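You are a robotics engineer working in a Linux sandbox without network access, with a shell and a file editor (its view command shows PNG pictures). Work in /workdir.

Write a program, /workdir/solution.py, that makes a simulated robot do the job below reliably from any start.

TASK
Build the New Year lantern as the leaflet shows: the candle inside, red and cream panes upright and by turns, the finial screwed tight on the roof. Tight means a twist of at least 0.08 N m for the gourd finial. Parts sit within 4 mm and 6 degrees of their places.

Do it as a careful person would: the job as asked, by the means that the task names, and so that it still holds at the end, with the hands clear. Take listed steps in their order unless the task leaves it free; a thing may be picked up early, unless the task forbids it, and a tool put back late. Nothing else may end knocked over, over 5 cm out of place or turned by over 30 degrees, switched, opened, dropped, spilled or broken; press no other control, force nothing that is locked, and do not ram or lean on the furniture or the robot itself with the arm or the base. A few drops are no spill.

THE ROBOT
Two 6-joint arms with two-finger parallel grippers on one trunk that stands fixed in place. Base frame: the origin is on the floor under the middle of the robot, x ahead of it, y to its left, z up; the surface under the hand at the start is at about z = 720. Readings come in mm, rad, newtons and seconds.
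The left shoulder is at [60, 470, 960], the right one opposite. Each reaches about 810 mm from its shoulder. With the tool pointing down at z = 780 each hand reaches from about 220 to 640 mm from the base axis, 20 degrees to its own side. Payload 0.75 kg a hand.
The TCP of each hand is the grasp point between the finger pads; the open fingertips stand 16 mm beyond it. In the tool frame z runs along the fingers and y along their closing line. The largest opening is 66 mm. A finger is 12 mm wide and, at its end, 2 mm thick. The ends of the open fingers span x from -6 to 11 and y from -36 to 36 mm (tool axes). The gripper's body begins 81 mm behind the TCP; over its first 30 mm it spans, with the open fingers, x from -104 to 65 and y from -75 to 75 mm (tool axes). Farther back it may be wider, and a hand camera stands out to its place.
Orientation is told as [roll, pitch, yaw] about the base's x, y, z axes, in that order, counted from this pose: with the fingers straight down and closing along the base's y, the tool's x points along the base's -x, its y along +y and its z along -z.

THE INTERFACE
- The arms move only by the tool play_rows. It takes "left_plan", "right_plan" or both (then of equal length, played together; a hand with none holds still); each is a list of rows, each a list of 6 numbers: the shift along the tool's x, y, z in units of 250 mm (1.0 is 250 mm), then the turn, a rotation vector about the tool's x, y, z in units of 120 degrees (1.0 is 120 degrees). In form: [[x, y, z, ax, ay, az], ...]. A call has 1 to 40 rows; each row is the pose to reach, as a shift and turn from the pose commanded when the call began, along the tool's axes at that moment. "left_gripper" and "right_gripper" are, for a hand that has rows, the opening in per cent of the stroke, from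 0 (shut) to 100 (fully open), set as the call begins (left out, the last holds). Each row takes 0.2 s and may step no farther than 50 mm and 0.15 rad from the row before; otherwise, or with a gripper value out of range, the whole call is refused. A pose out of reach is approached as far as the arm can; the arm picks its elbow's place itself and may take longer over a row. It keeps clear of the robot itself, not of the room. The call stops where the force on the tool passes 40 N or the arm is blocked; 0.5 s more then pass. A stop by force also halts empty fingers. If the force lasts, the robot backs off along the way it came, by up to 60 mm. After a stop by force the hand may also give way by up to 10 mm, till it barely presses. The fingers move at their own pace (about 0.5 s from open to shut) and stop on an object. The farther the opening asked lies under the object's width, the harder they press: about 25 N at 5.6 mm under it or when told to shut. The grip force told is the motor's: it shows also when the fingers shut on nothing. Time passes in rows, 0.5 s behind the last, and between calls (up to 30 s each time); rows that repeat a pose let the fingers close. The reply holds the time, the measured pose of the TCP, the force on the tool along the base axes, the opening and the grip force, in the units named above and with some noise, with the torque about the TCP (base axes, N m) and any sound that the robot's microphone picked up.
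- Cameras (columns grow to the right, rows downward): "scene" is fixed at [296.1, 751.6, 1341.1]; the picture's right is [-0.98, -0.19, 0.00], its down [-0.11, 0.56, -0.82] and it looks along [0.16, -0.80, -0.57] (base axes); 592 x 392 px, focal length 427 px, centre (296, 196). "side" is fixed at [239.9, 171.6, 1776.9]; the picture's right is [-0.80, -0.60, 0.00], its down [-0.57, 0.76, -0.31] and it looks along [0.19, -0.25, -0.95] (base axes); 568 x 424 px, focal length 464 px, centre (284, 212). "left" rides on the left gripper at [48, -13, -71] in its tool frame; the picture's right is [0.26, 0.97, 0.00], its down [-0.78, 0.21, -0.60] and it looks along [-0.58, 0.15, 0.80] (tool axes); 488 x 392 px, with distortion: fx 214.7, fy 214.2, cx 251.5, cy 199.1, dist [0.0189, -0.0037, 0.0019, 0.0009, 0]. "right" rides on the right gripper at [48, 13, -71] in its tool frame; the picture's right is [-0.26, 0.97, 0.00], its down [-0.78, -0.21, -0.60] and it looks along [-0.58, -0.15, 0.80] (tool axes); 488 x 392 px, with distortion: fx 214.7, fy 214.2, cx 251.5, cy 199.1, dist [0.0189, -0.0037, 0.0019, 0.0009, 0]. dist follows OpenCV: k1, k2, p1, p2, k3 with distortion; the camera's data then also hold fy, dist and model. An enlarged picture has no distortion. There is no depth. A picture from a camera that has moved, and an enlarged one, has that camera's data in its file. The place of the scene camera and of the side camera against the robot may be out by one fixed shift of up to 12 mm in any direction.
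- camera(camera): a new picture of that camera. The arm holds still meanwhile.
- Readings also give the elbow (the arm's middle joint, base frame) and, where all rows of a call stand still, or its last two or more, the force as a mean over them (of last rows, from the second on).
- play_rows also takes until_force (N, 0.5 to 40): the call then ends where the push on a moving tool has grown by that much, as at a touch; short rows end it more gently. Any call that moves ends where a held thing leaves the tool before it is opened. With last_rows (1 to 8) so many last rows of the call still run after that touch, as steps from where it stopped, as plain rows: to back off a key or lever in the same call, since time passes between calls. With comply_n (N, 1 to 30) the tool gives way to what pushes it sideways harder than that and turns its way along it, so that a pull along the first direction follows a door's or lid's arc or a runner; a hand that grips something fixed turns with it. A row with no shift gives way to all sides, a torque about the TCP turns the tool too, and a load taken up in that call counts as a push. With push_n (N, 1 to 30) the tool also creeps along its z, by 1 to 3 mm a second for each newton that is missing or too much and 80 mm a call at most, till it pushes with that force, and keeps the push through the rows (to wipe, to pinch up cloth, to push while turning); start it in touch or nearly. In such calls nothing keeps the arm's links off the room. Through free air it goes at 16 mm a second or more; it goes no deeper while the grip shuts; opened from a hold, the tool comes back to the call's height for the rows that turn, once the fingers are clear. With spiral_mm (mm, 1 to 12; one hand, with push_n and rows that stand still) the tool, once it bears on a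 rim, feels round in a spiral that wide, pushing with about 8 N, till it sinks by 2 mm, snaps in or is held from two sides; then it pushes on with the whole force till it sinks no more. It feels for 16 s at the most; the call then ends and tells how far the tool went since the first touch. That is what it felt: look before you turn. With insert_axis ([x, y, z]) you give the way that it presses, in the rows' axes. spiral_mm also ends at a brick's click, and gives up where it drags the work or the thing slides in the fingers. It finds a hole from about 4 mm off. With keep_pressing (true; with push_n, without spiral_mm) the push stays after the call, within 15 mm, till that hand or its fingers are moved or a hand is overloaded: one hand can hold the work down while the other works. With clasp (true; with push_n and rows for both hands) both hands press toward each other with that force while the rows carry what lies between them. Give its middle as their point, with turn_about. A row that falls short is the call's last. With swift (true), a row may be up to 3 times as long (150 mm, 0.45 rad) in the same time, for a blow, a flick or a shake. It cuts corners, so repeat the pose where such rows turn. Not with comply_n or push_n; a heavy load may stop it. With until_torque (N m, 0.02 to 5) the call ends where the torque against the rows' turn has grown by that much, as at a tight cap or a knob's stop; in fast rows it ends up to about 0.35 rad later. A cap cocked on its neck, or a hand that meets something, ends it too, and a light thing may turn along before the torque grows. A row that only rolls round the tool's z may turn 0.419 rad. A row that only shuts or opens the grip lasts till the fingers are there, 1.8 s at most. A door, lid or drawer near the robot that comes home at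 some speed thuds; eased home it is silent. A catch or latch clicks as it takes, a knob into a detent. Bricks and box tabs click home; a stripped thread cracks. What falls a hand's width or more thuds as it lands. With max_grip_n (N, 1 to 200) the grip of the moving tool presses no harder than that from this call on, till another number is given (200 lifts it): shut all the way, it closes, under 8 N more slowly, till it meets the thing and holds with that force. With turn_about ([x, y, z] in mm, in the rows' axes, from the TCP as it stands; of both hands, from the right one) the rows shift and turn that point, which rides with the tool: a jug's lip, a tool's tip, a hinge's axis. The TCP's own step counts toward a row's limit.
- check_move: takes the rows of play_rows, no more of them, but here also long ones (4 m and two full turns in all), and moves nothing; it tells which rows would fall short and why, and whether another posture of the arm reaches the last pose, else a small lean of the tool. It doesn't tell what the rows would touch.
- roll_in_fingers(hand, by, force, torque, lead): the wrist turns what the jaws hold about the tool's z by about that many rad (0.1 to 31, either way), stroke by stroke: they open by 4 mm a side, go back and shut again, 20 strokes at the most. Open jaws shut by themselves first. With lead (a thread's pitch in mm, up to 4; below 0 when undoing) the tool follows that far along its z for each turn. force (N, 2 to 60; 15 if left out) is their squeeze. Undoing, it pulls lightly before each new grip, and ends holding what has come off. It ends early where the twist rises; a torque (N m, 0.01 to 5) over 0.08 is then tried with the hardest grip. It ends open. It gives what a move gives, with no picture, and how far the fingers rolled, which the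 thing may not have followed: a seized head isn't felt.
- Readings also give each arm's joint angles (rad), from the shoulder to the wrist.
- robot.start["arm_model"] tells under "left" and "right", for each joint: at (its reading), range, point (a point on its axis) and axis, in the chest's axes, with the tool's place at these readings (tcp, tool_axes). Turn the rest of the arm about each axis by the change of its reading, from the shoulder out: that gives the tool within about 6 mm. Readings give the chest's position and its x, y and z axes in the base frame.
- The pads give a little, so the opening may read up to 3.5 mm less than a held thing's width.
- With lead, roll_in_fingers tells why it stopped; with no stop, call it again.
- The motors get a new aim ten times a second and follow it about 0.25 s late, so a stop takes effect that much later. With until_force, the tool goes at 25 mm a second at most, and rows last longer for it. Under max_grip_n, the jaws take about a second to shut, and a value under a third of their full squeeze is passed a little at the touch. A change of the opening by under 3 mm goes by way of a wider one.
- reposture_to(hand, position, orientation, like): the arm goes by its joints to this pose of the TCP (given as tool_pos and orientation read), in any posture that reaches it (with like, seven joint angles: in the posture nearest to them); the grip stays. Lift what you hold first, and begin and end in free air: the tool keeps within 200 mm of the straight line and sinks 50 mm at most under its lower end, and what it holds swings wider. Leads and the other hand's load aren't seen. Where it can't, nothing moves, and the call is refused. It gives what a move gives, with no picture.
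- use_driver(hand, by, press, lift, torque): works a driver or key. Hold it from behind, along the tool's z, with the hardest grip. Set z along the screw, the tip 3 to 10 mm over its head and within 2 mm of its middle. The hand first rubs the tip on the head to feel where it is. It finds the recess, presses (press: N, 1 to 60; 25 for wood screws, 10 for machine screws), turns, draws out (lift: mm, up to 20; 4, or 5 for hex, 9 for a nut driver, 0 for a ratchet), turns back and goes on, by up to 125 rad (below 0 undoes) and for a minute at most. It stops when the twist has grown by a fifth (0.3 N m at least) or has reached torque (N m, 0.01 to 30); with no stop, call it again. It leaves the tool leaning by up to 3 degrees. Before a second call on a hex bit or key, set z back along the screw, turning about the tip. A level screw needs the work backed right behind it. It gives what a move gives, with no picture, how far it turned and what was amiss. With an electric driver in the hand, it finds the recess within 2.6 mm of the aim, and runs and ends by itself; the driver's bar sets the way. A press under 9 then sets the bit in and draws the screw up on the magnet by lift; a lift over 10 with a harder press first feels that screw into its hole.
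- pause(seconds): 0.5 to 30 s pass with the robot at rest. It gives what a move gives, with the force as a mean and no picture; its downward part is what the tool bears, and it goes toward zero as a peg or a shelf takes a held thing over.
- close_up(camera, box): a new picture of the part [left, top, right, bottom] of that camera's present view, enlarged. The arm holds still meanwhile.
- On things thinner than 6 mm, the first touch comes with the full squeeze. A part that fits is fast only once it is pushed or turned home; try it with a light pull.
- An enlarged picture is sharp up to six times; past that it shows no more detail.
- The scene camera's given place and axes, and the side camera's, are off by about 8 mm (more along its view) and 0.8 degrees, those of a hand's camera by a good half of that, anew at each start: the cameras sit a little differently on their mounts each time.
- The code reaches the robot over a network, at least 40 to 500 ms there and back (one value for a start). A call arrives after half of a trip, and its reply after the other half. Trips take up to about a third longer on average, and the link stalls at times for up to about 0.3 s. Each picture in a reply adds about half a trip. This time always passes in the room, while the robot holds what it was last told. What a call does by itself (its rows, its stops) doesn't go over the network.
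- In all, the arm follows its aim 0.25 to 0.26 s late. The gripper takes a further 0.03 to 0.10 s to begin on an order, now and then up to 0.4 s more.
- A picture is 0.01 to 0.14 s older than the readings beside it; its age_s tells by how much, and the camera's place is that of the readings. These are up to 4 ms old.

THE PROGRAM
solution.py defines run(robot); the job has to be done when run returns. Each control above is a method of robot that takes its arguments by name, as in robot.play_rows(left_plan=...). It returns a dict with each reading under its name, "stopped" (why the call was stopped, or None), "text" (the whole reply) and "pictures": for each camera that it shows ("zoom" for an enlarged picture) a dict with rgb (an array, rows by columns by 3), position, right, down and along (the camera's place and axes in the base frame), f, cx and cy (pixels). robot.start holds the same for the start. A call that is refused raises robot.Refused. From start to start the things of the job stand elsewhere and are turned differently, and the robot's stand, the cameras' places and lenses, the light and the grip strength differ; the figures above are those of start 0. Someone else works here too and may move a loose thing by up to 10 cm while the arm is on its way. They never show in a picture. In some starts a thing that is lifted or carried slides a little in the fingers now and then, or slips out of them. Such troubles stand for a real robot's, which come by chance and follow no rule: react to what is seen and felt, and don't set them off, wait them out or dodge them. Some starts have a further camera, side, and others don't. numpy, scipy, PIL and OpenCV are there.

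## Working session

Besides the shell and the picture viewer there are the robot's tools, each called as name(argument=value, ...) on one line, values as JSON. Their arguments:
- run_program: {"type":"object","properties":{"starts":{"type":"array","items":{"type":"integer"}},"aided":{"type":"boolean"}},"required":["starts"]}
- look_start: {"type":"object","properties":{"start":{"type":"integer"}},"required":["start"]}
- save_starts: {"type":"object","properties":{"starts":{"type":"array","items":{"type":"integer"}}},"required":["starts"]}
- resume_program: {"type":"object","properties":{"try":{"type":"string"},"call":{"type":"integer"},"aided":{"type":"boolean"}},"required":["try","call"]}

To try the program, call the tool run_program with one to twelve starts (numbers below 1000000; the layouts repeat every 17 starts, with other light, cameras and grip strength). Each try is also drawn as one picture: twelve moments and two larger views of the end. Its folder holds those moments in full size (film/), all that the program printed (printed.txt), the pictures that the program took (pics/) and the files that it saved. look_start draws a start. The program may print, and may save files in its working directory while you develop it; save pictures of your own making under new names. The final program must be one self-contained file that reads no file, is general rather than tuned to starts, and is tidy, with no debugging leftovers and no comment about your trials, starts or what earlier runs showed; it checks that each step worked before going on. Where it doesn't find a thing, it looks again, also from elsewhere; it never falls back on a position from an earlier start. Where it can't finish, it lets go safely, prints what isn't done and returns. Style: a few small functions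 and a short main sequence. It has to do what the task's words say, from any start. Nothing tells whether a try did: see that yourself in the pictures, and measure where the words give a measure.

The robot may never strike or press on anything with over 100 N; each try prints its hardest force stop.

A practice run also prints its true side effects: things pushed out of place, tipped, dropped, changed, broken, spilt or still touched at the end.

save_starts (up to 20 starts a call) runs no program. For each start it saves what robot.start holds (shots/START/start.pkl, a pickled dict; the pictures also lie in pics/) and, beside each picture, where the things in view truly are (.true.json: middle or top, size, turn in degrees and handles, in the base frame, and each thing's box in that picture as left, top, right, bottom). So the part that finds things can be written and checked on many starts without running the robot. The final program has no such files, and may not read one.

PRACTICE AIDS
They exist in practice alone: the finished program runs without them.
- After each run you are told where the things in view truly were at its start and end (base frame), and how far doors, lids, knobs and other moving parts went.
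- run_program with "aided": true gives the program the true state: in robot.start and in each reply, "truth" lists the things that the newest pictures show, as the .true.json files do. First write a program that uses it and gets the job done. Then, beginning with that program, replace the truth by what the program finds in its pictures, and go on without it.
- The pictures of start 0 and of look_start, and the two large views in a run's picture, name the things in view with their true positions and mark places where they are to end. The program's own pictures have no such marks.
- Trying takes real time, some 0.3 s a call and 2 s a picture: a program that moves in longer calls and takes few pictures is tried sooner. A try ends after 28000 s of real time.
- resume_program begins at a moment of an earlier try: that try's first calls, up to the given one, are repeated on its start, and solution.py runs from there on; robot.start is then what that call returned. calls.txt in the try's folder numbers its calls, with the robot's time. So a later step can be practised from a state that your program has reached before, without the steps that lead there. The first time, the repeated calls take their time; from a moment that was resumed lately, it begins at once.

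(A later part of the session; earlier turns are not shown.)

run_program(starts=[82,83,84,85,86,87,88,89,90,91,92,93])

```text
start 82: the program ran to its end; ended at 1221 s after 744 calls; force stops 0; side effects: none; picture: runs/038_start82/film.png
truly, at the start (base frame, mm): lantern base middle [348.0, -32.0, 739.0], turned -134.0 degrees; lantern post middle [450.0, 365.0, 798.0], turned -90.0 degrees; lantern post middle [450.0, 325.0, 798.0], turned -90.0 degrees; lantern post middle [450.0, 285.0, 798.0], turned -90.0 degrees; lantern post middle [450.0, 245.0, 798.0], turned -90.0 degrees; lantern post middle [450.0, 205.0, 798.0], turned -90.0 degrees; lantern post middle [450.0, 165.0, 798.0], turned -90.0 degrees; lantern crown middle [688.0, 334.0, 741.0], turned -1.0 degrees; battery candle middle [520.0, 170.0, 761.0], turned -90.0 degrees; red lantern pane middle [442.0, -283.0, 787.0], turned -90.0 degrees; cream lantern pane middle [442.0, -447.0, 787.0], turned -90.0 degrees; red lantern pane middle [442.0, -365.0, 787.0], turned -90.0 degrees; cream lantern pane middle [495.0, -283.0, 787.0], turned -90.0 degrees; red lantern pane middle [501.0, -447.0, 787.0], turned -90.0 degrees; cream lantern pane middle [495.0, -365.0, 787.0], turned -90.0 degrees; lantern roof middle [616.0, -365.0, 765.0], turned -90.0 degrees
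truly, at the end (base frame, mm): lantern base middle [292.0, -76.0, 739.0], turned -150.0 degrees; lantern post middle [292.0, -6.0, 813.0], turned -161.0 degrees; lantern post middle [232.0, -41.0, 813.0], turned 146.0 degrees; lantern post middle [353.0, -41.0, 813.0], turned 160.0 degrees; lantern post middle [231.0, -111.0, 813.0], turned 145.0 degrees; lantern post middle [353.0, -111.0, 813.0], turned 164.0 degrees; lantern post middle [292.0, -146.0, 813.0], turned 150.0 degrees; lantern crown middle [292.0, -77.0, 877.0], turned -31.0 degrees; battery candle middle [293.0, -76.0, 776.0], turned -60.0 degrees; red lantern pane middle [323.0, -24.0, 802.0], turned -30.0 degrees; cream lantern pane middle [262.0, -23.0, 802.0], turned -150.0 degrees; red lantern pane middle [322.0, -129.0, 802.0], turned -150.0 degrees; cream lantern pane middle [353.0, -76.0, 802.0], turned -90.0 degrees; red lantern pane middle [231.0, -76.0, 802.0], turned -90.0 degrees; cream lantern pane middle [262.0, -128.0, 802.0], turned -30.0 degrees; lantern roof middle [291.0, -77.0, 918.0], turned -31.0 degrees
The lantern is built.

start 83: the program ran to its end; ended at 1161 s after 664 calls; force stops 0; side effects: none; picture: runs/038_start83/film.png
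truly, at the start (base frame, mm): lantern base middle [535.0, -50.0, 739.0], turned -90.0 degrees; lantern post middle [450.0, 365.0, 798.0], turned -90.0 degrees; lantern post middle [450.0, 325.0, 798.0], turned -90.0 degrees; lantern post middle [450.0, 285.0, 798.0], turned -90.0 degrees; lantern post middle [450.0, 245.0, 798.0], turned -90.0 degrees; lantern post middle [450.0, 205.0, 798.0], turned -90.0 degrees; lantern post middle [450.0, 165.0, 798.0], turned -90.0 degrees; lantern crown middle [689.0, 323.0, 740.0], turned 115.0 degrees; battery candle middle [520.0, 170.0, 761.0], turned -90.0 degrees; red lantern pane middle [442.0, -283.0, 787.0], turned -90.0 degrees; cream lantern pane middle [442.0, -447.0, 787.0], turned -90.0 degrees; red lantern pane middle [442.0, -365.0, 787.0], turned -90.0 degrees; cream lantern pane middle [495.0, -283.0, 787.0], turned -90.0 degrees; red lantern pane middle [501.0, -447.0, 787.0], turned -90.0 degrees; cream lantern pane middle [495.0, -365.0, 787.0], turned -90.0 degrees; lantern roof middle [616.0, -365.0, 765.0], turned -90.0 degrees
truly, at the end (base frame, mm): lantern base middle [298.0, -77.0, 739.0], turned -31.0 degrees; lantern post middle [300.0, -7.0, 813.0], turned -91.0 degrees; lantern post middle [238.0, -40.0, 813.0], turned 149.0 degrees; lantern post middle [360.0, -43.0, 813.0], turned 150.0 degrees; lantern post middle [237.0, -110.0, 813.0], turned 148.0 degrees; lantern post middle [358.0, -113.0, 813.0], turned 176.0 degrees; lantern post middle [297.0, -147.0, 813.0], turned 149.0 degrees; lantern crown middle [299.0, -77.0, 877.0], turned 28.0 degrees; battery candle middle [299.0, -77.0, 776.0], turned -60.0 degrees; red lantern pane middle [359.0, -79.0, 802.0], turned -91.0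 degrees; cream lantern pane middle [238.0, -74.0, 802.0], turned -91.0 degrees; red lantern pane middle [269.0, -24.0, 802.0], turned -151.0 degrees; cream lantern pane middle [330.0, -25.0, 802.0], turned 149.0 degrees; red lantern pane middle [268.0, -129.0, 802.0], turned 149.0 degrees; cream lantern pane middle [328.0, -130.0, 802.0], turned -151.0 degrees; lantern roof middle [299.0, -78.0, 918.0], turned -32.0 degrees
The lantern is built.

start 84: the program ran to its end; ended at 1127 s after 610 calls; force stops 0; side effects: none; picture: runs/038_start84/film.png
truly, at the start (base frame, mm): lantern base middle [343.0, -11.0, 739.0], turned 163.0 degrees; lantern post middle [450.0, 465.0, 798.0], turned -90.0 degrees; lantern post middle [450.0, 425.0, 798.0], turned -90.0 degrees; lantern post middle [450.0, 385.0, 798.0], turned -90.0 degrees; lantern post middle [450.0, 345.0, 798.0], turned -90.0 degrees; lantern post middle [450.0, 305.0, 798.0], turned -90.0 degrees; lantern post middle [450.0, 265.0, 798.0], turned -90.0 degrees; lantern crown middle [605.0, 395.0, 742.0], turned -90.0 degrees; battery candle middle [520.0, 270.0, 761.0], turned -90.0 degrees; red lantern pane middle [442.0, -183.0, 787.0], turned -90.0 degrees; cream lantern pane middle [442.0, -347.0, 787.0], turned -90.0 degrees; red lantern pane middle [442.0, -265.0, 787.0], turned -90.0 degrees; cream lantern pane middle [495.0, -183.0, 787.0], turned -90.0 degrees; red lantern pane middle [495.0, -347.0, 787.0], turned -90.0 degrees; cream lantern pane middle [495.0, -265.0, 787.0], turned -90.0 degrees; lantern roof middle [627.0, -307.0, 765.0], turned -166.0 degrees
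truly, at the end (base frame, mm): lantern base middle [290.0, -70.0, 739.0], turned 166.0 degrees; lantern post middle [270.0, -3.0, 813.0], turned -147.0 degrees; lantern post middle [222.0, -53.0, 813.0], turned 120.0 degrees; lantern post middle [338.0, -20.0, 813.0], turned 165.0 degrees; lantern post middle [241.0, -121.0, 813.0], turned 150.0 degrees; lantern post middle [357.0, -88.0, 813.0], turned 165.0 degrees; lantern post middle [309.0, -138.0, 813.0], turned 150.0 degrees; lantern crown middle [290.0, -71.0, 877.0], turned -134.0 degrees; battery candle middle [289.0, -71.0, 776.0], turned -30.0 degrees; red lantern pane middle [304.0, -12.0, 802.0], turned 166.0 degrees; cream lantern pane middle [246.0, -29.0, 802.0], turned -134.0 degrees; red lantern pane middle [333.0, -113.0, 802.0], turned -134.0 degrees; cream lantern pane middle [348.0, -55.0, 802.0], turned -74.0 degrees; red lantern pane middle [232.0, -86.0, 802.0], turned -74.0 degrees; cream lantern pane middle [273.0, -129.0, 802.0], turned 166.0 degrees; lantern roof middle [290.0, -71.0, 918.0], turned -135.0 degrees
The lantern is built.

start 85: the program ran to its end; ended at 1243 s after 661 calls; force stops 0; side effects: none; picture: runs/038_start85/film.png
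truly, at the start (base frame, mm): lantern base middle [535.0, -50.0, 739.0], turned -90.0 degrees; lantern post middle [450.0, 365.0, 798.0], turned -90.0 degrees; lantern post middle [450.0, 325.0, 798.0], turned -90.0 degrees; lantern post middle [450.0, 285.0, 798.0], turned -90.0 degrees; lantern post middle [450.0, 245.0, 798.0], turned -90.0 degrees; lantern post middle [450.0, 205.0, 798.0], turned -90.0 degrees; lantern post middle [450.0, 165.0, 798.0], turned -90.0 degrees; lantern crown middle [605.0, 295.0, 742.0], turned -90.0 degrees; battery candle middle [520.0, 170.0, 761.0], turned -90.0 degrees; red lantern pane middle [442.0, -283.0, 787.0], turned -90.0 degrees; cream lantern pane middle [442.0, -447.0, 787.0], turned -90.0 degrees; red lantern pane middle [442.0, -365.0, 787.0], turned -90.0 degrees; cream lantern pane middle [495.0, -283.0, 787.0], turned -90.0 degrees; red lantern pane middle [501.0, -447.0, 787.0], turned -90.0 degrees; cream lantern pane middle [495.0, -365.0, 787.0], turned -90.0 degrees; lantern roof middle [616.0, -365.0, 765.0], turned -90.0 degrees
truly, at the end (base frame, mm): lantern base middle [290.0, -78.0, 739.0], turned -31.0 degrees; lantern post middle [291.0, -8.0, 813.0], turned -180.0 degrees; lantern post middle [230.0, -42.0, 813.0], turned 149.0 degrees; lantern post middle [351.0, -44.0, 813.0], turned 164.0 degrees; lantern post middle [229.0, -112.0, 813.0], turned 134.0 degrees; lantern post middle [350.0, -114.0, 813.0], turned 149.0 degrees; lantern post middle [289.0, -148.0, 813.0], turned 150.0 degrees; lantern crown middle [290.0, -79.0, 877.0], turned -152.0 degrees; battery candle middle [291.0, -78.0, 776.0], turned -59.0 degrees; red lantern pane middle [351.0, -80.0, 802.0], turned -91.0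 degrees; cream lantern pane middle [320.0, -131.0, 802.0], turned 30.0 degrees; red lantern pane middle [261.0, -26.0, 802.0], turned -151.0 degrees; cream lantern pane middle [321.0, -26.0, 802.0], turned 149.0 degrees; red lantern pane middle [259.0, -131.0, 802.0], turned 150.0 degrees; cream lantern pane middle [230.0, -77.0, 802.0], turned -91.0 degrees; lantern roof middle [290.0, -79.0, 918.0], turned -32.0 degrees
The lantern is built.

start 86: the program ran to its end; ended at 1270 s after 686 calls; force stops 0; side effects: none; picture: runs/038_start86/film.png
truly, at the start (base frame, mm): lantern base middle [535.0, 50.0, 739.0], turned -90.0 degrees; lantern post middle [450.0, 465.0, 798.0], turned -90.0 degrees; lantern post middle [450.0, 425.0, 798.0], turned -90.0 degrees; lantern post middle [450.0, 385.0, 798.0], turned -90.0 degrees; lantern post middle [450.0, 345.0, 798.0], turned -90.0 degrees; lantern post middle [450.0, 305.0, 798.0], turned -90.0 degrees; lantern post middle [450.0, 265.0, 798.0], turned -90.0 degrees; lantern crown middle [605.0, 395.0, 742.0], turned -90.0 degrees; battery candle middle [520.0, 270.0, 761.0], turned -90.0 degrees; red lantern pane middle [442.0, -183.0, 787.0], turned -90.0 degrees; cream lantern pane middle [442.0, -347.0, 787.0], turned -90.0 degrees; red lantern pane middle [442.0, -265.0, 787.0], turned -90.0 degrees; cream lantern pane middle [495.0, -183.0, 787.0], turned -90.0 degrees; red lantern pane middle [495.0, -347.0, 787.0], turned -90.0 degrees; cream lantern pane middle [495.0, -265.0, 787.0], turned -90.0 degrees; lantern roof middle [642.0, -331.0, 765.0], turned 167.0 degrees
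truly, at the end (base frame, mm): lantern base middle [299.0, -75.0, 739.0], turned -120.0 degrees; lantern post middle [264.0, -15.0, 813.0], turned -178.0 degrees; lantern post middle [334.0, -15.0, 813.0], turned 161.0 degrees; lantern post middle [229.0, -75.0, 813.0], turned 136.0 degrees; lantern post middle [369.0, -75.0, 813.0], turned 145.0 degrees; lantern post middle [264.0, -136.0, 813.0], turned 134.0 degrees; lantern post middle [333.0, -136.0, 813.0], turned 164.0 degrees; lantern crown middle [298.0, -75.0, 877.0], turned -120.0 degrees; battery candle middle [299.0, -76.0, 776.0], turned -15.0 degrees; red lantern pane middle [352.0, -45.0, 802.0], turned -60.0 degrees; cream lantern pane middle [351.0, -105.0, 802.0], turned -120.0 degrees; red lantern pane middle [246.0, -46.0, 802.0], turned -120.0 degrees; cream lantern pane middle [299.0, -14.0, 802.0], turned -180.0 degrees; red lantern pane middle [299.0, -136.0, 802.0], turned -180.0 degrees; cream lantern pane middle [247.0, -105.0, 802.0], turned -60.0 degrees; lantern roof middle [297.0, -75.0, 918.0], turned -121.0 degrees
The lantern is built.

start 87: the program ran to its end; ended at 1521 s after 755 calls; force stops 0; side effects: none; picture: runs/038_start87/film.png
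truly, at the start (base frame, mm): lantern base middle [535.0, 0.0, 739.0], turned -90.0 degrees; lantern post middle [450.0, 415.0, 798.0], turned -90.0 degrees; lantern post middle [450.0, 375.0, 798.0], turned -90.0 degrees; lantern post middle [450.0, 335.0, 798.0], turned -90.0 degrees; lantern post middle [450.0, 295.0, 798.0], turned -90.0 degrees; lantern post middle [450.0, 255.0, 798.0], turned -90.0 degrees; lantern post middle [450.0, 215.0, 798.0], turned -90.0 degrees; lantern crown middle [605.0, 345.0, 742.0], turned -90.0 degrees; battery candle middle [520.0, 220.0, 761.0], turned -90.0 degrees; red lantern pane middle [442.0, -233.0, 787.0], turned -90.0 degrees; cream lantern pane middle [442.0, -397.0, 787.0], turned -90.0 degrees; red lantern pane middle [442.0, -315.0, 787.0], turned -90.0 degrees; cream lantern pane middle [495.0, -233.0, 787.0], turned -90.0 degrees; red lantern pane middle [495.0, -397.0, 787.0], turned -90.0 degrees; cream lantern pane middle [495.0, -315.0, 787.0], turned -90.0 degrees; lantern roof middle [626.0, -337.0, 765.0], turned -87.0 degrees
truly, at the end (base frame, mm): lantern base middle [291.0, -78.0, 739.0], turned 15.0 degrees; lantern post middle [242.0, -29.0, 813.0], turned -128.0 degrees; lantern post middle [309.0, -10.0, 813.0], turned 158.0 degrees; lantern post middle [224.0, -96.0, 813.0], turned 150.0 degrees; lantern post middle [359.0, -60.0, 813.0], turned 162.0 degrees; lantern post middle [273.0, -146.0, 813.0], turned 147.0 degrees; lantern post middle [341.0, -128.0, 813.0], turned 173.0 degrees; lantern crown middle [291.0, -78.0, 877.0], turned -106.0 degrees; battery candle middle [292.0, -78.0, 776.0], turned -30.0 degrees; red lantern pane middle [335.0, -35.0, 802.0], turned -45.0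 degrees; cream lantern pane middle [350.0, -94.0, 802.0], turned -105.0 degrees; red lantern pane middle [233.0, -63.0, 802.0], turned -105.0 degrees; cream lantern pane middle [275.0, -20.0, 802.0], turned -165.0 degrees; red lantern pane middle [306.0, -133.0, 802.0], turned -165.0 degrees; cream lantern pane middle [249.0, -121.0, 802.0], turned -45.0 degrees; lantern roof middle [291.0, -78.0, 918.0], turned -45.0 degrees
check_lantern: a pane has tipped over
check_lantern: a pane has tipped over
Not done: check_lantern

start 88: the program ran to its end; ended at 1290 s after 632 calls; force stops 1, the hardest at 40 N; side effects: none; picture: runs/038_start88/film.png
truly, at the start (base frame, mm): lantern base middle [535.0, -50.0, 739.0], turned -90.0 degrees; lantern post middle [450.0, 365.0, 798.0], turned -90.0 degrees; lantern post middle [450.0, 325.0, 798.0], turned -90.0 degrees; lantern post middle [450.0, 285.0, 798.0], turned -90.0 degrees; lantern post middle [450.0, 245.0, 798.0], turned -90.0 degrees; lantern post middle [450.0, 205.0, 798.0], turned -90.0 degrees; lantern post middle [450.0, 165.0, 798.0], turned -90.0 degrees; lantern crown middle [605.0, 295.0, 742.0], turned -90.0 degrees; battery candle middle [520.0, 170.0, 761.0], turned -90.0 degrees; red lantern pane middle [442.0, -283.0, 787.0], turned -90.0 degrees; cream lantern pane middle [442.0, -447.0, 787.0], turned -90.0 degrees; red lantern pane middle [442.0, -365.0, 787.0], turned -90.0 degrees; cream lantern pane middle [495.0, -283.0, 787.0], turned -90.0 degrees; red lantern pane middle [495.0, -447.0, 787.0], turned -90.0 degrees; cream lantern pane middle [495.0, -365.0, 787.0], turned -90.0 degrees; lantern roof middle [638.0, -375.0, 765.0], turned -95.0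 degrees
truly, at the end (base frame, mm): lantern base middle [292.0, -74.0, 739.0], turned -15.0 degrees; lantern post middle [274.0, -7.0, 813.0], turned -179.0 degrees; lantern post middle [224.0, -57.0, 813.0], turned 123.0 degrees; lantern post middle [341.0, -25.0, 813.0], turned 155.0 degrees; lantern post middle [243.0, -124.0, 813.0], turned 150.0 degrees; lantern post middle [360.0, -92.0, 813.0], turned 149.0 degrees; lantern post middle [311.0, -141.0, 813.0], turned 149.0 degrees; lantern crown middle [292.0, -74.0, 877.0], turned -135.0 degrees; battery candle middle [292.0, -75.0, 776.0], turned -60.0 degrees; red lantern pane middle [351.0, -59.0, 802.0], turned -75.0 degrees; cream lantern pane middle [332.0, -115.0, 802.0], turned -135.0 degrees; red lantern pane middle [250.0, -31.0, 802.0], turned -135.0 degrees; cream lantern pane middle [307.0, -16.0, 802.0], turned 165.0 degrees; red lantern pane middle [278.0, -129.0, 802.0], turned 165.0 degrees; cream lantern pane middle [238.0, -89.0, 802.0], turned -75.0 degrees; lantern roof middle [292.0, -75.0, 918.0], turned -15.0 degrees
check_lantern: a pane has tipped over
check_lantern: a pane has tipped over
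Not done: check_lantern

start 89: the program ran to its end; ended at 1174 s after 679 calls; force stops 0; side effects: none; picture: runs/038_start89/film.png
truly, at the start (base frame, mm): lantern base middle [535.0, 50.0, 739.0], turned -90.0 degrees; lantern post middle [450.0, 465.0, 798.0], turned -90.0 degrees; lantern post middle [450.0, 425.0, 798.0], turned -90.0 degrees; lantern post middle [450.0, 385.0, 798.0], turned -90.0 degrees; lantern post middle [450.0, 345.0, 798.0], turned -90.0 degrees; lantern post middle [450.0, 305.0, 798.0], turned -90.0 degrees; lantern post middle [450.0, 265.0, 798.0], turned -90.0 degrees; lantern crown middle [710.0, 403.0, 739.0], turned -161.0 degrees; battery candle middle [520.0, 270.0, 761.0], turned -90.0 degrees; red lantern pane middle [442.0, -183.0, 787.0], turned -90.0 degrees; cream lantern pane middle [442.0, -347.0, 787.0], turned -90.0 degrees; red lantern pane middle [442.0, -265.0, 787.0], turned -90.0 degrees; cream lantern pane middle [495.0, -183.0, 787.0], turned -90.0 degrees; red lantern pane middle [495.0, -347.0, 787.0], turned -90.0 degrees; cream lantern pane middle [495.0, -265.0, 787.0], turned -90.0 degrees; lantern roof middle [642.0, -327.0, 765.0], turned 16.0 degrees
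truly, at the end (base frame, mm): lantern base middle [295.0, -69.0, 739.0], turned -119.0 degrees; lantern post middle [259.0, -10.0, 813.0], turned 165.0 degrees; lantern post middle [329.0, -9.0, 813.0], turned 165.0 degrees; lantern post middle [224.0, -70.0, 813.0], turned 135.0 degrees; lantern post middle [364.0, -69.0, 813.0], turned 165.0 degrees; lantern post middle [260.0, -131.0, 813.0], turned 150.0 degrees; lantern post middle [330.0, -130.0, 813.0], turned 165.0 degrees; lantern crown middle [294.0, -71.0, 877.0], turned 121.0 degrees; battery candle middle [295.0, -70.0, 776.0], turned -13.0 degrees; red lantern pane middle [347.0, -38.0, 802.0], turned -59.0 degrees; cream lantern pane middle [348.0, -99.0, 802.0], turned -119.0 degrees; red lantern pane middle [241.0, -40.0, 802.0], turned -119.0 degrees; cream lantern pane middle [293.0, -8.0, 802.0], turned -179.0 degrees; red lantern pane middle [296.0, -130.0, 802.0], turned -179.0 degrees; lantern roof middle [294.0, -71.0, 918.0], turned 61.0 degrees; gourd finial middle [294.0, -71.0, 966.0], turned -64.0 degrees
The lantern is built.

start 90: the program ran to its end; ended at 1272 s after 650 calls; force stops 0; side effects: none; picture: runs/038_start90/film.png
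truly, at the start (base frame, mm): lantern base middle [334.0, 12.0, 739.0], turned 84.0 degrees; lantern post middle [450.0, 415.0, 798.0], turned -90.0 degrees; lantern post middle [450.0, 375.0, 798.0], turned -90.0 degrees; lantern post middle [450.0, 335.0, 798.0], turned -90.0 degrees; lantern post middle [450.0, 295.0, 798.0], turned -90.0 degrees; lantern post middle [450.0, 255.0, 798.0], turned -90.0 degrees; lantern post middle [450.0, 215.0, 798.0], turned -90.0 degrees; lantern crown middle [605.0, 345.0, 742.0], turned -90.0 degrees; battery candle middle [520.0, 220.0, 761.0], turned -90.0 degrees; red lantern pane middle [442.0, -233.0, 787.0], turned -90.0 degrees; cream lantern pane middle [442.0, -397.0, 787.0], turned -90.0 degrees; red lantern pane middle [442.0, -315.0, 787.0], turned -90.0 degrees; cream lantern pane middle [495.0, -233.0, 787.0], turned -90.0 degrees; red lantern pane middle [495.0, -397.0, 787.0], turned -90.0 degrees; cream lantern pane middle [495.0, -315.0, 787.0], turned -90.0 degrees; lantern roof middle [623.0, -354.0, 765.0], turned -85.0 degrees
truly, at the end (base frame, mm): lantern base middle [292.0, -76.0, 739.0], turned 90.0 degrees; lantern post middle [293.0, -6.0, 813.0], turned -179.0 degrees; lantern post middle [232.0, -41.0, 813.0], turned 149.0 degrees; lantern post middle [353.0, -42.0, 813.0], turned 165.0 degrees; lantern post middle [231.0, -111.0, 813.0], turned 153.0 degrees; lantern post middle [352.0, -112.0, 813.0], turned 164.0 degrees; lantern post middle [291.0, -146.0, 813.0], turned 154.0 degrees; lantern crown middle [292.0, -76.0, 877.0], turned -150.0 degrees; battery candle middle [292.0, -76.0, 776.0], turned -30.0 degrees; red lantern pane middle [323.0, -24.0, 802.0], turned 150.0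 degrees; cream lantern pane middle [263.0, -23.0, 802.0], turned -150.0 degrees; red lantern pane middle [323.0, -129.0, 802.0], turned -151.0 degrees; cream lantern pane middle [352.0, -76.0, 802.0], turned -91.0 degrees; red lantern pane middle [232.0, -76.0, 802.0], turned -91.0 degrees; cream lantern pane middle [261.0, -128.0, 802.0], turned -31.0 degrees; lantern roof middle [292.0, -76.0, 918.0], turned -30.0 degrees
The lantern is built.

start 91: the program ran to its end; ended at 1163 s after 703 calls; force stops 0; side effects: none; picture: runs/038_start91/film.png
truly, at the start (base frame, mm): lantern base middle [535.0, -50.0, 739.0], turned -90.0 degrees; lantern post middle [450.0, 365.0, 798.0], turned -90.0 degrees; lantern post middle [450.0, 325.0, 798.0], turned -90.0 degrees; lantern post middle [450.0, 285.0, 798.0], turned -90.0 degrees; lantern post middle [450.0, 245.0, 798.0], turned -90.0 degrees; lantern post middle [450.0, 205.0, 798.0], turned -90.0 degrees; lantern post middle [450.0, 165.0, 798.0], turned -90.0 degrees; lantern crown middle [674.0, 359.0, 739.0], turned -101.0 degrees; battery candle middle [520.0, 170.0, 761.0], turned -90.0 degrees; red lantern pane middle [442.0, -283.0, 787.0], turned -90.0 degrees; cream lantern pane middle [442.0, -447.0, 787.0], turned -90.0 degrees; red lantern pane middle [442.0, -365.0, 787.0], turned -90.0 degrees; cream lantern pane middle [495.0, -283.0, 787.0], turned -90.0 degrees; red lantern pane middle [501.0, -447.0, 787.0], turned -90.0 degrees; cream lantern pane middle [495.0, -365.0, 787.0], turned -90.0 degrees; lantern roof middle [616.0, -365.0, 765.0], turned -90.0 degrees
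truly, at the end (base frame, mm): lantern base middle [288.0, -76.0, 739.0], turned -33.0 degrees; lantern post middle [292.0, -7.0, 813.0], turned -137.0 degrees; lantern post middle [230.0, -38.0, 813.0], turned 157.0 degrees; lantern post middle [350.0, -45.0, 813.0], turned 161.0 degrees; lantern post middle [225.0, -108.0, 813.0], turned 147.0 degrees; lantern post middle [346.0, -115.0, 813.0], turned 161.0 degrees; lantern post middle [284.0, -146.0, 813.0], turned 85.0 degrees; lantern crown middle [288.0, -77.0, 877.0], turned 146.0 degrees; battery candle middle [288.0, -77.0, 776.0], turned -64.0 degrees; red lantern pane middle [353.0, -80.0, 802.0], turned -93.0 degrees; cream lantern pane middle [228.0, -73.0, 802.0], turned -93.0 degrees; red lantern pane middle [259.0, -19.0, 802.0], turned -153.0 degrees; cream lantern pane middle [324.0, -23.0, 802.0], turned 147.0 degrees; red lantern pane middle [251.0, -130.0, 802.0], turned -33.0 degrees; cream lantern pane middle [314.0, -131.0, 802.0], turned -154.0 degrees; lantern roof middle [287.0, -77.0, 918.0], turned -34.0 degrees
check_lantern: a pane has tipped over
check_lantern: a pane has tipped over
Not done: check_lantern

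start 92: the program ran to its end; ended at 1245 s after 685 calls; force stops 0; side effects: none; picture: runs/038_start92/film.png
truly, at the start (base frame, mm): lantern base middle [339.0, 9.0, 739.0], turned -38.0 degrees; lantern post middle [450.0, 415.0, 798.0], turned -90.0 degrees; lantern post middle [450.0, 375.0, 798.0], turned -90.0 degrees; lantern post middle [450.0, 335.0, 798.0], turned -90.0 degrees; lantern post middle [450.0, 295.0, 798.0], turned -90.0 degrees; lantern post middle [450.0, 255.0, 798.0], turned -90.0 degrees; lantern post middle [450.0, 215.0, 798.0], turned -90.0 degrees; lantern crown middle [664.0, 374.0, 741.0], turned 82.0 degrees; battery candle middle [520.0, 220.0, 761.0], turned -90.0 degrees; red lantern pane middle [442.0, -233.0, 787.0], turned -90.0 degrees; cream lantern pane middle [442.0, -397.0, 787.0], turned -90.0 degrees; red lantern pane middle [442.0, -315.0, 787.0], turned -90.0 degrees; cream lantern pane middle [495.0, -233.0, 787.0], turned -90.0 degrees; red lantern pane middle [495.0, -397.0, 787.0], turned -90.0 degrees; cream lantern pane middle [495.0, -315.0, 787.0], turned -90.0 degrees; lantern roof middle [638.0, -346.0, 765.0], turned 154.0 degrees
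truly, at the end (base frame, mm): lantern base middle [284.0, -77.0, 739.0], turned -31.0 degrees; lantern post middle [285.0, -7.0, 813.0], turned -165.0 degrees; lantern post middle [224.0, -40.0, 813.0], turned 142.0 degrees; lantern post middle [345.0, -43.0, 813.0], turned 162.0 degrees; lantern post middle [222.0, -110.0, 813.0], turned 136.0 degrees; lantern post middle [344.0, -113.0, 813.0], turned 161.0 degrees; lantern post middle [282.0, -147.0, 813.0], turned 141.0 degrees; lantern crown middle [284.0, -77.0, 877.0], turned 29.0 degrees; battery candle middle [283.0, -77.0, 776.0], turned -31.0 degrees; red lantern pane middle [316.0, -25.0, 802.0], turned -31.0 degrees; cream lantern pane middle [344.0, -78.0, 802.0], turned -91.0 degrees; red lantern pane middle [223.0, -76.0, 802.0], turned -91.0 degrees; cream lantern pane middle [253.0, -24.0, 802.0], turned -151.0 degrees; red lantern pane middle [313.0, -130.0, 802.0], turned -151.0 degrees; cream lantern pane middle [252.0, -129.0, 802.0], turned -31.0 degrees; lantern roof middle [284.0, -77.0, 918.0], turned -150.0 degrees
The lantern is built.

start 93: the program ran to its end; ended at 1155 s after 680 calls; force stops 0; side effects: none; picture: runs/038_start93/film.png
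truly, at the start (base frame, mm): lantern base middle [535.0, 50.0, 739.0], turned -90.0 degrees; lantern post middle [450.0, 465.0, 798.0], turned -90.0 degrees; lantern post middle [450.0, 425.0, 798.0], turned -90.0 degrees; lantern post middle [450.0, 385.0, 798.0], turned -90.0 degrees; lantern post middle [450.0, 345.0, 798.0], turned -90.0 degrees; lantern post middle [450.0, 305.0, 798.0], turned -90.0 degrees; lantern post middle [450.0, 265.0, 798.0], turned -90.0 degrees; lantern crown middle [605.0, 395.0, 742.0], turned -90.0 degrees; battery candle middle [520.0, 270.0, 761.0], turned -90.0 degrees; red lantern pane middle [442.0, -183.0, 787.0], turned -90.0 degrees; cream lantern pane middle [442.0, -347.0, 787.0], turned -90.0 degrees; red lantern pane middle [442.0, -265.0, 787.0], turned -90.0 degrees; cream lantern pane middle [495.0, -183.0, 787.0], turned -90.0 degrees; red lantern pane middle [495.0, -347.0, 787.0], turned -90.0 degrees; cream lantern pane middle [495.0, -265.0, 787.0], turned -90.0 degrees; lantern roof middle [603.0, -321.0, 765.0], turned 93.0 degrees
truly, at the end (base frame, mm): lantern base middle [289.0, -70.0, 739.0], turned -120.0 degrees; lantern post middle [254.0, -9.0, 813.0], turned -162.0 degrees; lantern post middle [324.0, -9.0, 813.0], turned 164.0 degrees; lantern post middle [219.0, -70.0, 813.0], turned 166.0 degrees; lantern post middle [359.0, -70.0, 813.0], turned 151.0 degrees; lantern post middle [254.0, -130.0, 813.0], turned 139.0 degrees; lantern post middle [324.0, -130.0, 813.0], turned 165.0 degrees; lantern crown middle [289.0, -70.0, 877.0], turned -120.0 degrees; battery candle middle [290.0, -70.0, 776.0], turned -15.0 degrees; red lantern pane middle [342.0, -39.0, 802.0], turned -60.0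 degrees; cream lantern pane middle [341.0, -101.0, 802.0], turned -120.0 degrees; red lantern pane middle [237.0, -40.0, 802.0], turned -120.0 degrees; cream lantern pane middle [289.0, -9.0, 802.0], turned -180.0 degrees; red lantern pane middle [289.0, -130.0, 802.0], turned -180.0 degrees; cream lantern pane middle [237.0, -100.0, 802.0], turned -60.0 degrees; lantern roof middle [289.0, -69.0, 918.0], turned 120.0 degrees
The lantern is built.
```

```bash
cd /workdir && cat > dev/t_038.py <<'E'
import numpy as np
D={82:((292,-76,-150),[(323,-24),(262,-23),(322,-129),(353,-76),(231,-76),(262,-128)],(292,-77),(291,-77),(293,-76)),
83:((298,-77,-31),[(359,-79),(238,-74),(269,-24),(330,-25),(268,-129),(328,-130)],(299,-77),(299,-78),(299,-77)),
84:((290,-70,166),[(304,-12),(246,-29),(333,-113),(348,-55),(232,-86),(273,-129)],(290,-71),(290,-71),(289,-71)),
85:((290,-78,-31),[(351,-80),(320,-131),(261,-26),(321,-26),(259,-131),(230,-77)],(290,-79),(290,-79),(291,-78)),
86:((299,-75,-120),[(352,-45),(351,-105),(246,-46),(299,-14),(299,-136),(247,-105)],(298,-75),(297,-75),(299,-76)),
87:((291,-78,15),[(335,-35),(350,-94),(233,-63),(275,-20),(306,-133),(249,-121)],(291,-78),(291,-78),(292,-78)),
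88:((292,-74,-15),[(351,-59),(332,-115),(250,-31),(307,-16),(278,-129),(238,-89)],(292,-74),(292,-75),(292,-75)),
89:((295,-69,-119),[(347,-38),(348,-99),(241,-40),(293,-8),(296,-130),(242,-99)],(294,-71),(294,-71),(295,-70)),
90:((292,-76,90),[(323,-24),(263,-23),(323,-129),(352,-76),(232,-76),(261,-128)],(292,-76),(292,-76),(292,-76)),
91:((288,-76,-33),[(353,-80),(228,-73),(259,-19),(324,-23),(251,-130),(314,-131)],(288,-77),(287,-77),(288,-77)),
92:((284,-77,-31),[(316,-25),(344,-78),(223,-76),(253,-24),(313,-130),(252,-129)],(284,-77),(284,-77),(283,-77)),
93:((289,-70,-120),[(342,-39),(341,-101),(237,-40),(289,-9),(289,-130),(237,-100)],(289,-70),(289,-69),(290,-70))}
for n,(b,panes,*rest) in D.items():
    c=np.array(b[:2]); S=np.array([c+60.62*np.array([np.cos(a),np.sin(a)]) for a in np.radians(b[2]+30+60*np.arange(6))])
    d=np.linalg.norm(np.array(panes)[:,None]-S,axis=2); k=d.argmin(1)
    print(n,'pane off',d.min(1).round(1),'r',np.linalg.norm(np.array(panes)-c,axis=1).round(1),'by turns',len(set(k[::2]%2))==1 and len(set(k))==6,[round(float(np.linalg.norm(np.array(p)-c)),1) for p in rest])
E
python3 dev/t_038.py; ls runs/038_start91 runs/038_start91/film; ls runs/038_start91/pics | wc -l
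```

```text
82 pane off [0.9 0.6 0.6 0.4 0.4 0.6] r [60.5 60.9 60.9 61.  61.  60. ] by turns True [1.0, 1.4, 1.0]
83 pane off [1.  2.  0.4 0.8 1.2 0.6] r [61.  60.1 60.4 61.1 60.  60.9] by turns True [1.0, 1.4, 1.0]
84 pane off [1.1 1.2 1.1 1.7 0.8 2.3] r [59.7 60.1 60.8 59.9 60.2 61.4] by turns True [1.0, 1.0, 1.4]
85 pane off [1.  0.6 1.1 0.2 1.1 0.6] r [61.  60.9 59.5 60.5 61.4 60. ] by turns True [1.0, 1.0, 1.0]
86 pane off [0.6 0.6 1.4 0.4 0.4 0.6] r [60.9 60.  60.4 61.  61.  60. ] by turns True [1.0, 2.0, 1.0]
87 pane off [1.1 0.5 0.9 0.6 3.6 0.9] r [61.5 61.1 59.9 60.2 57.  60.1] by turns True [0.0, 0.0, 1.0]
88 pane off [0.8 3.4 0.9 0.9 3.9 4.6] r [60.9 57.3 60.1 59.9 56.8 56. ] by turns True [0.0, 1.0, 1.0]
89 pane off [0.2 0.6 1.1 1.  0.4 1.6] r [60.5 60.9 61.3 61.  61.  60.9] by turns True [2.2, 2.2, 1.0]
90 pane off [0.9 1.4 0.9 0.6 0.6 0.9] r [60.5 60.4 61.4 60.  60.  60.5] by turns True [0.0, 0.0, 0.0]
91 pane off [4.5 0.6 3.3 3.7 5.1 1.8] r [65.1 60.1 64.  64.1 65.5 60.8] by turns True [1.0, 1.4, 1.0]
92 pane off [0.8 0.6 0.4 1.6 0.4 0.8] r [61.1 60.  61.  61.4 60.4 61.1] by turns True [0.0, 0.0, 1.0]
93 pane off [0.9 0.9 0.6 0.4 0.6 0.6] r [61.4 60.5 60.  61.  60.  60. ] by turns True [0.0, 1.0, 1.0]
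runs/038_start91:
calls.txt
film
film.png
pics
printed.txt
solution.py

runs/038_start91/film:
00_0s.png
01_40s.png
02_86s.png
03_130s.png
04_193s.png
05_270s.png
06_382s.png
07_533s.png
08_741s.png
09_876s.png
10_1026s.png
11_1163s.png
608
```

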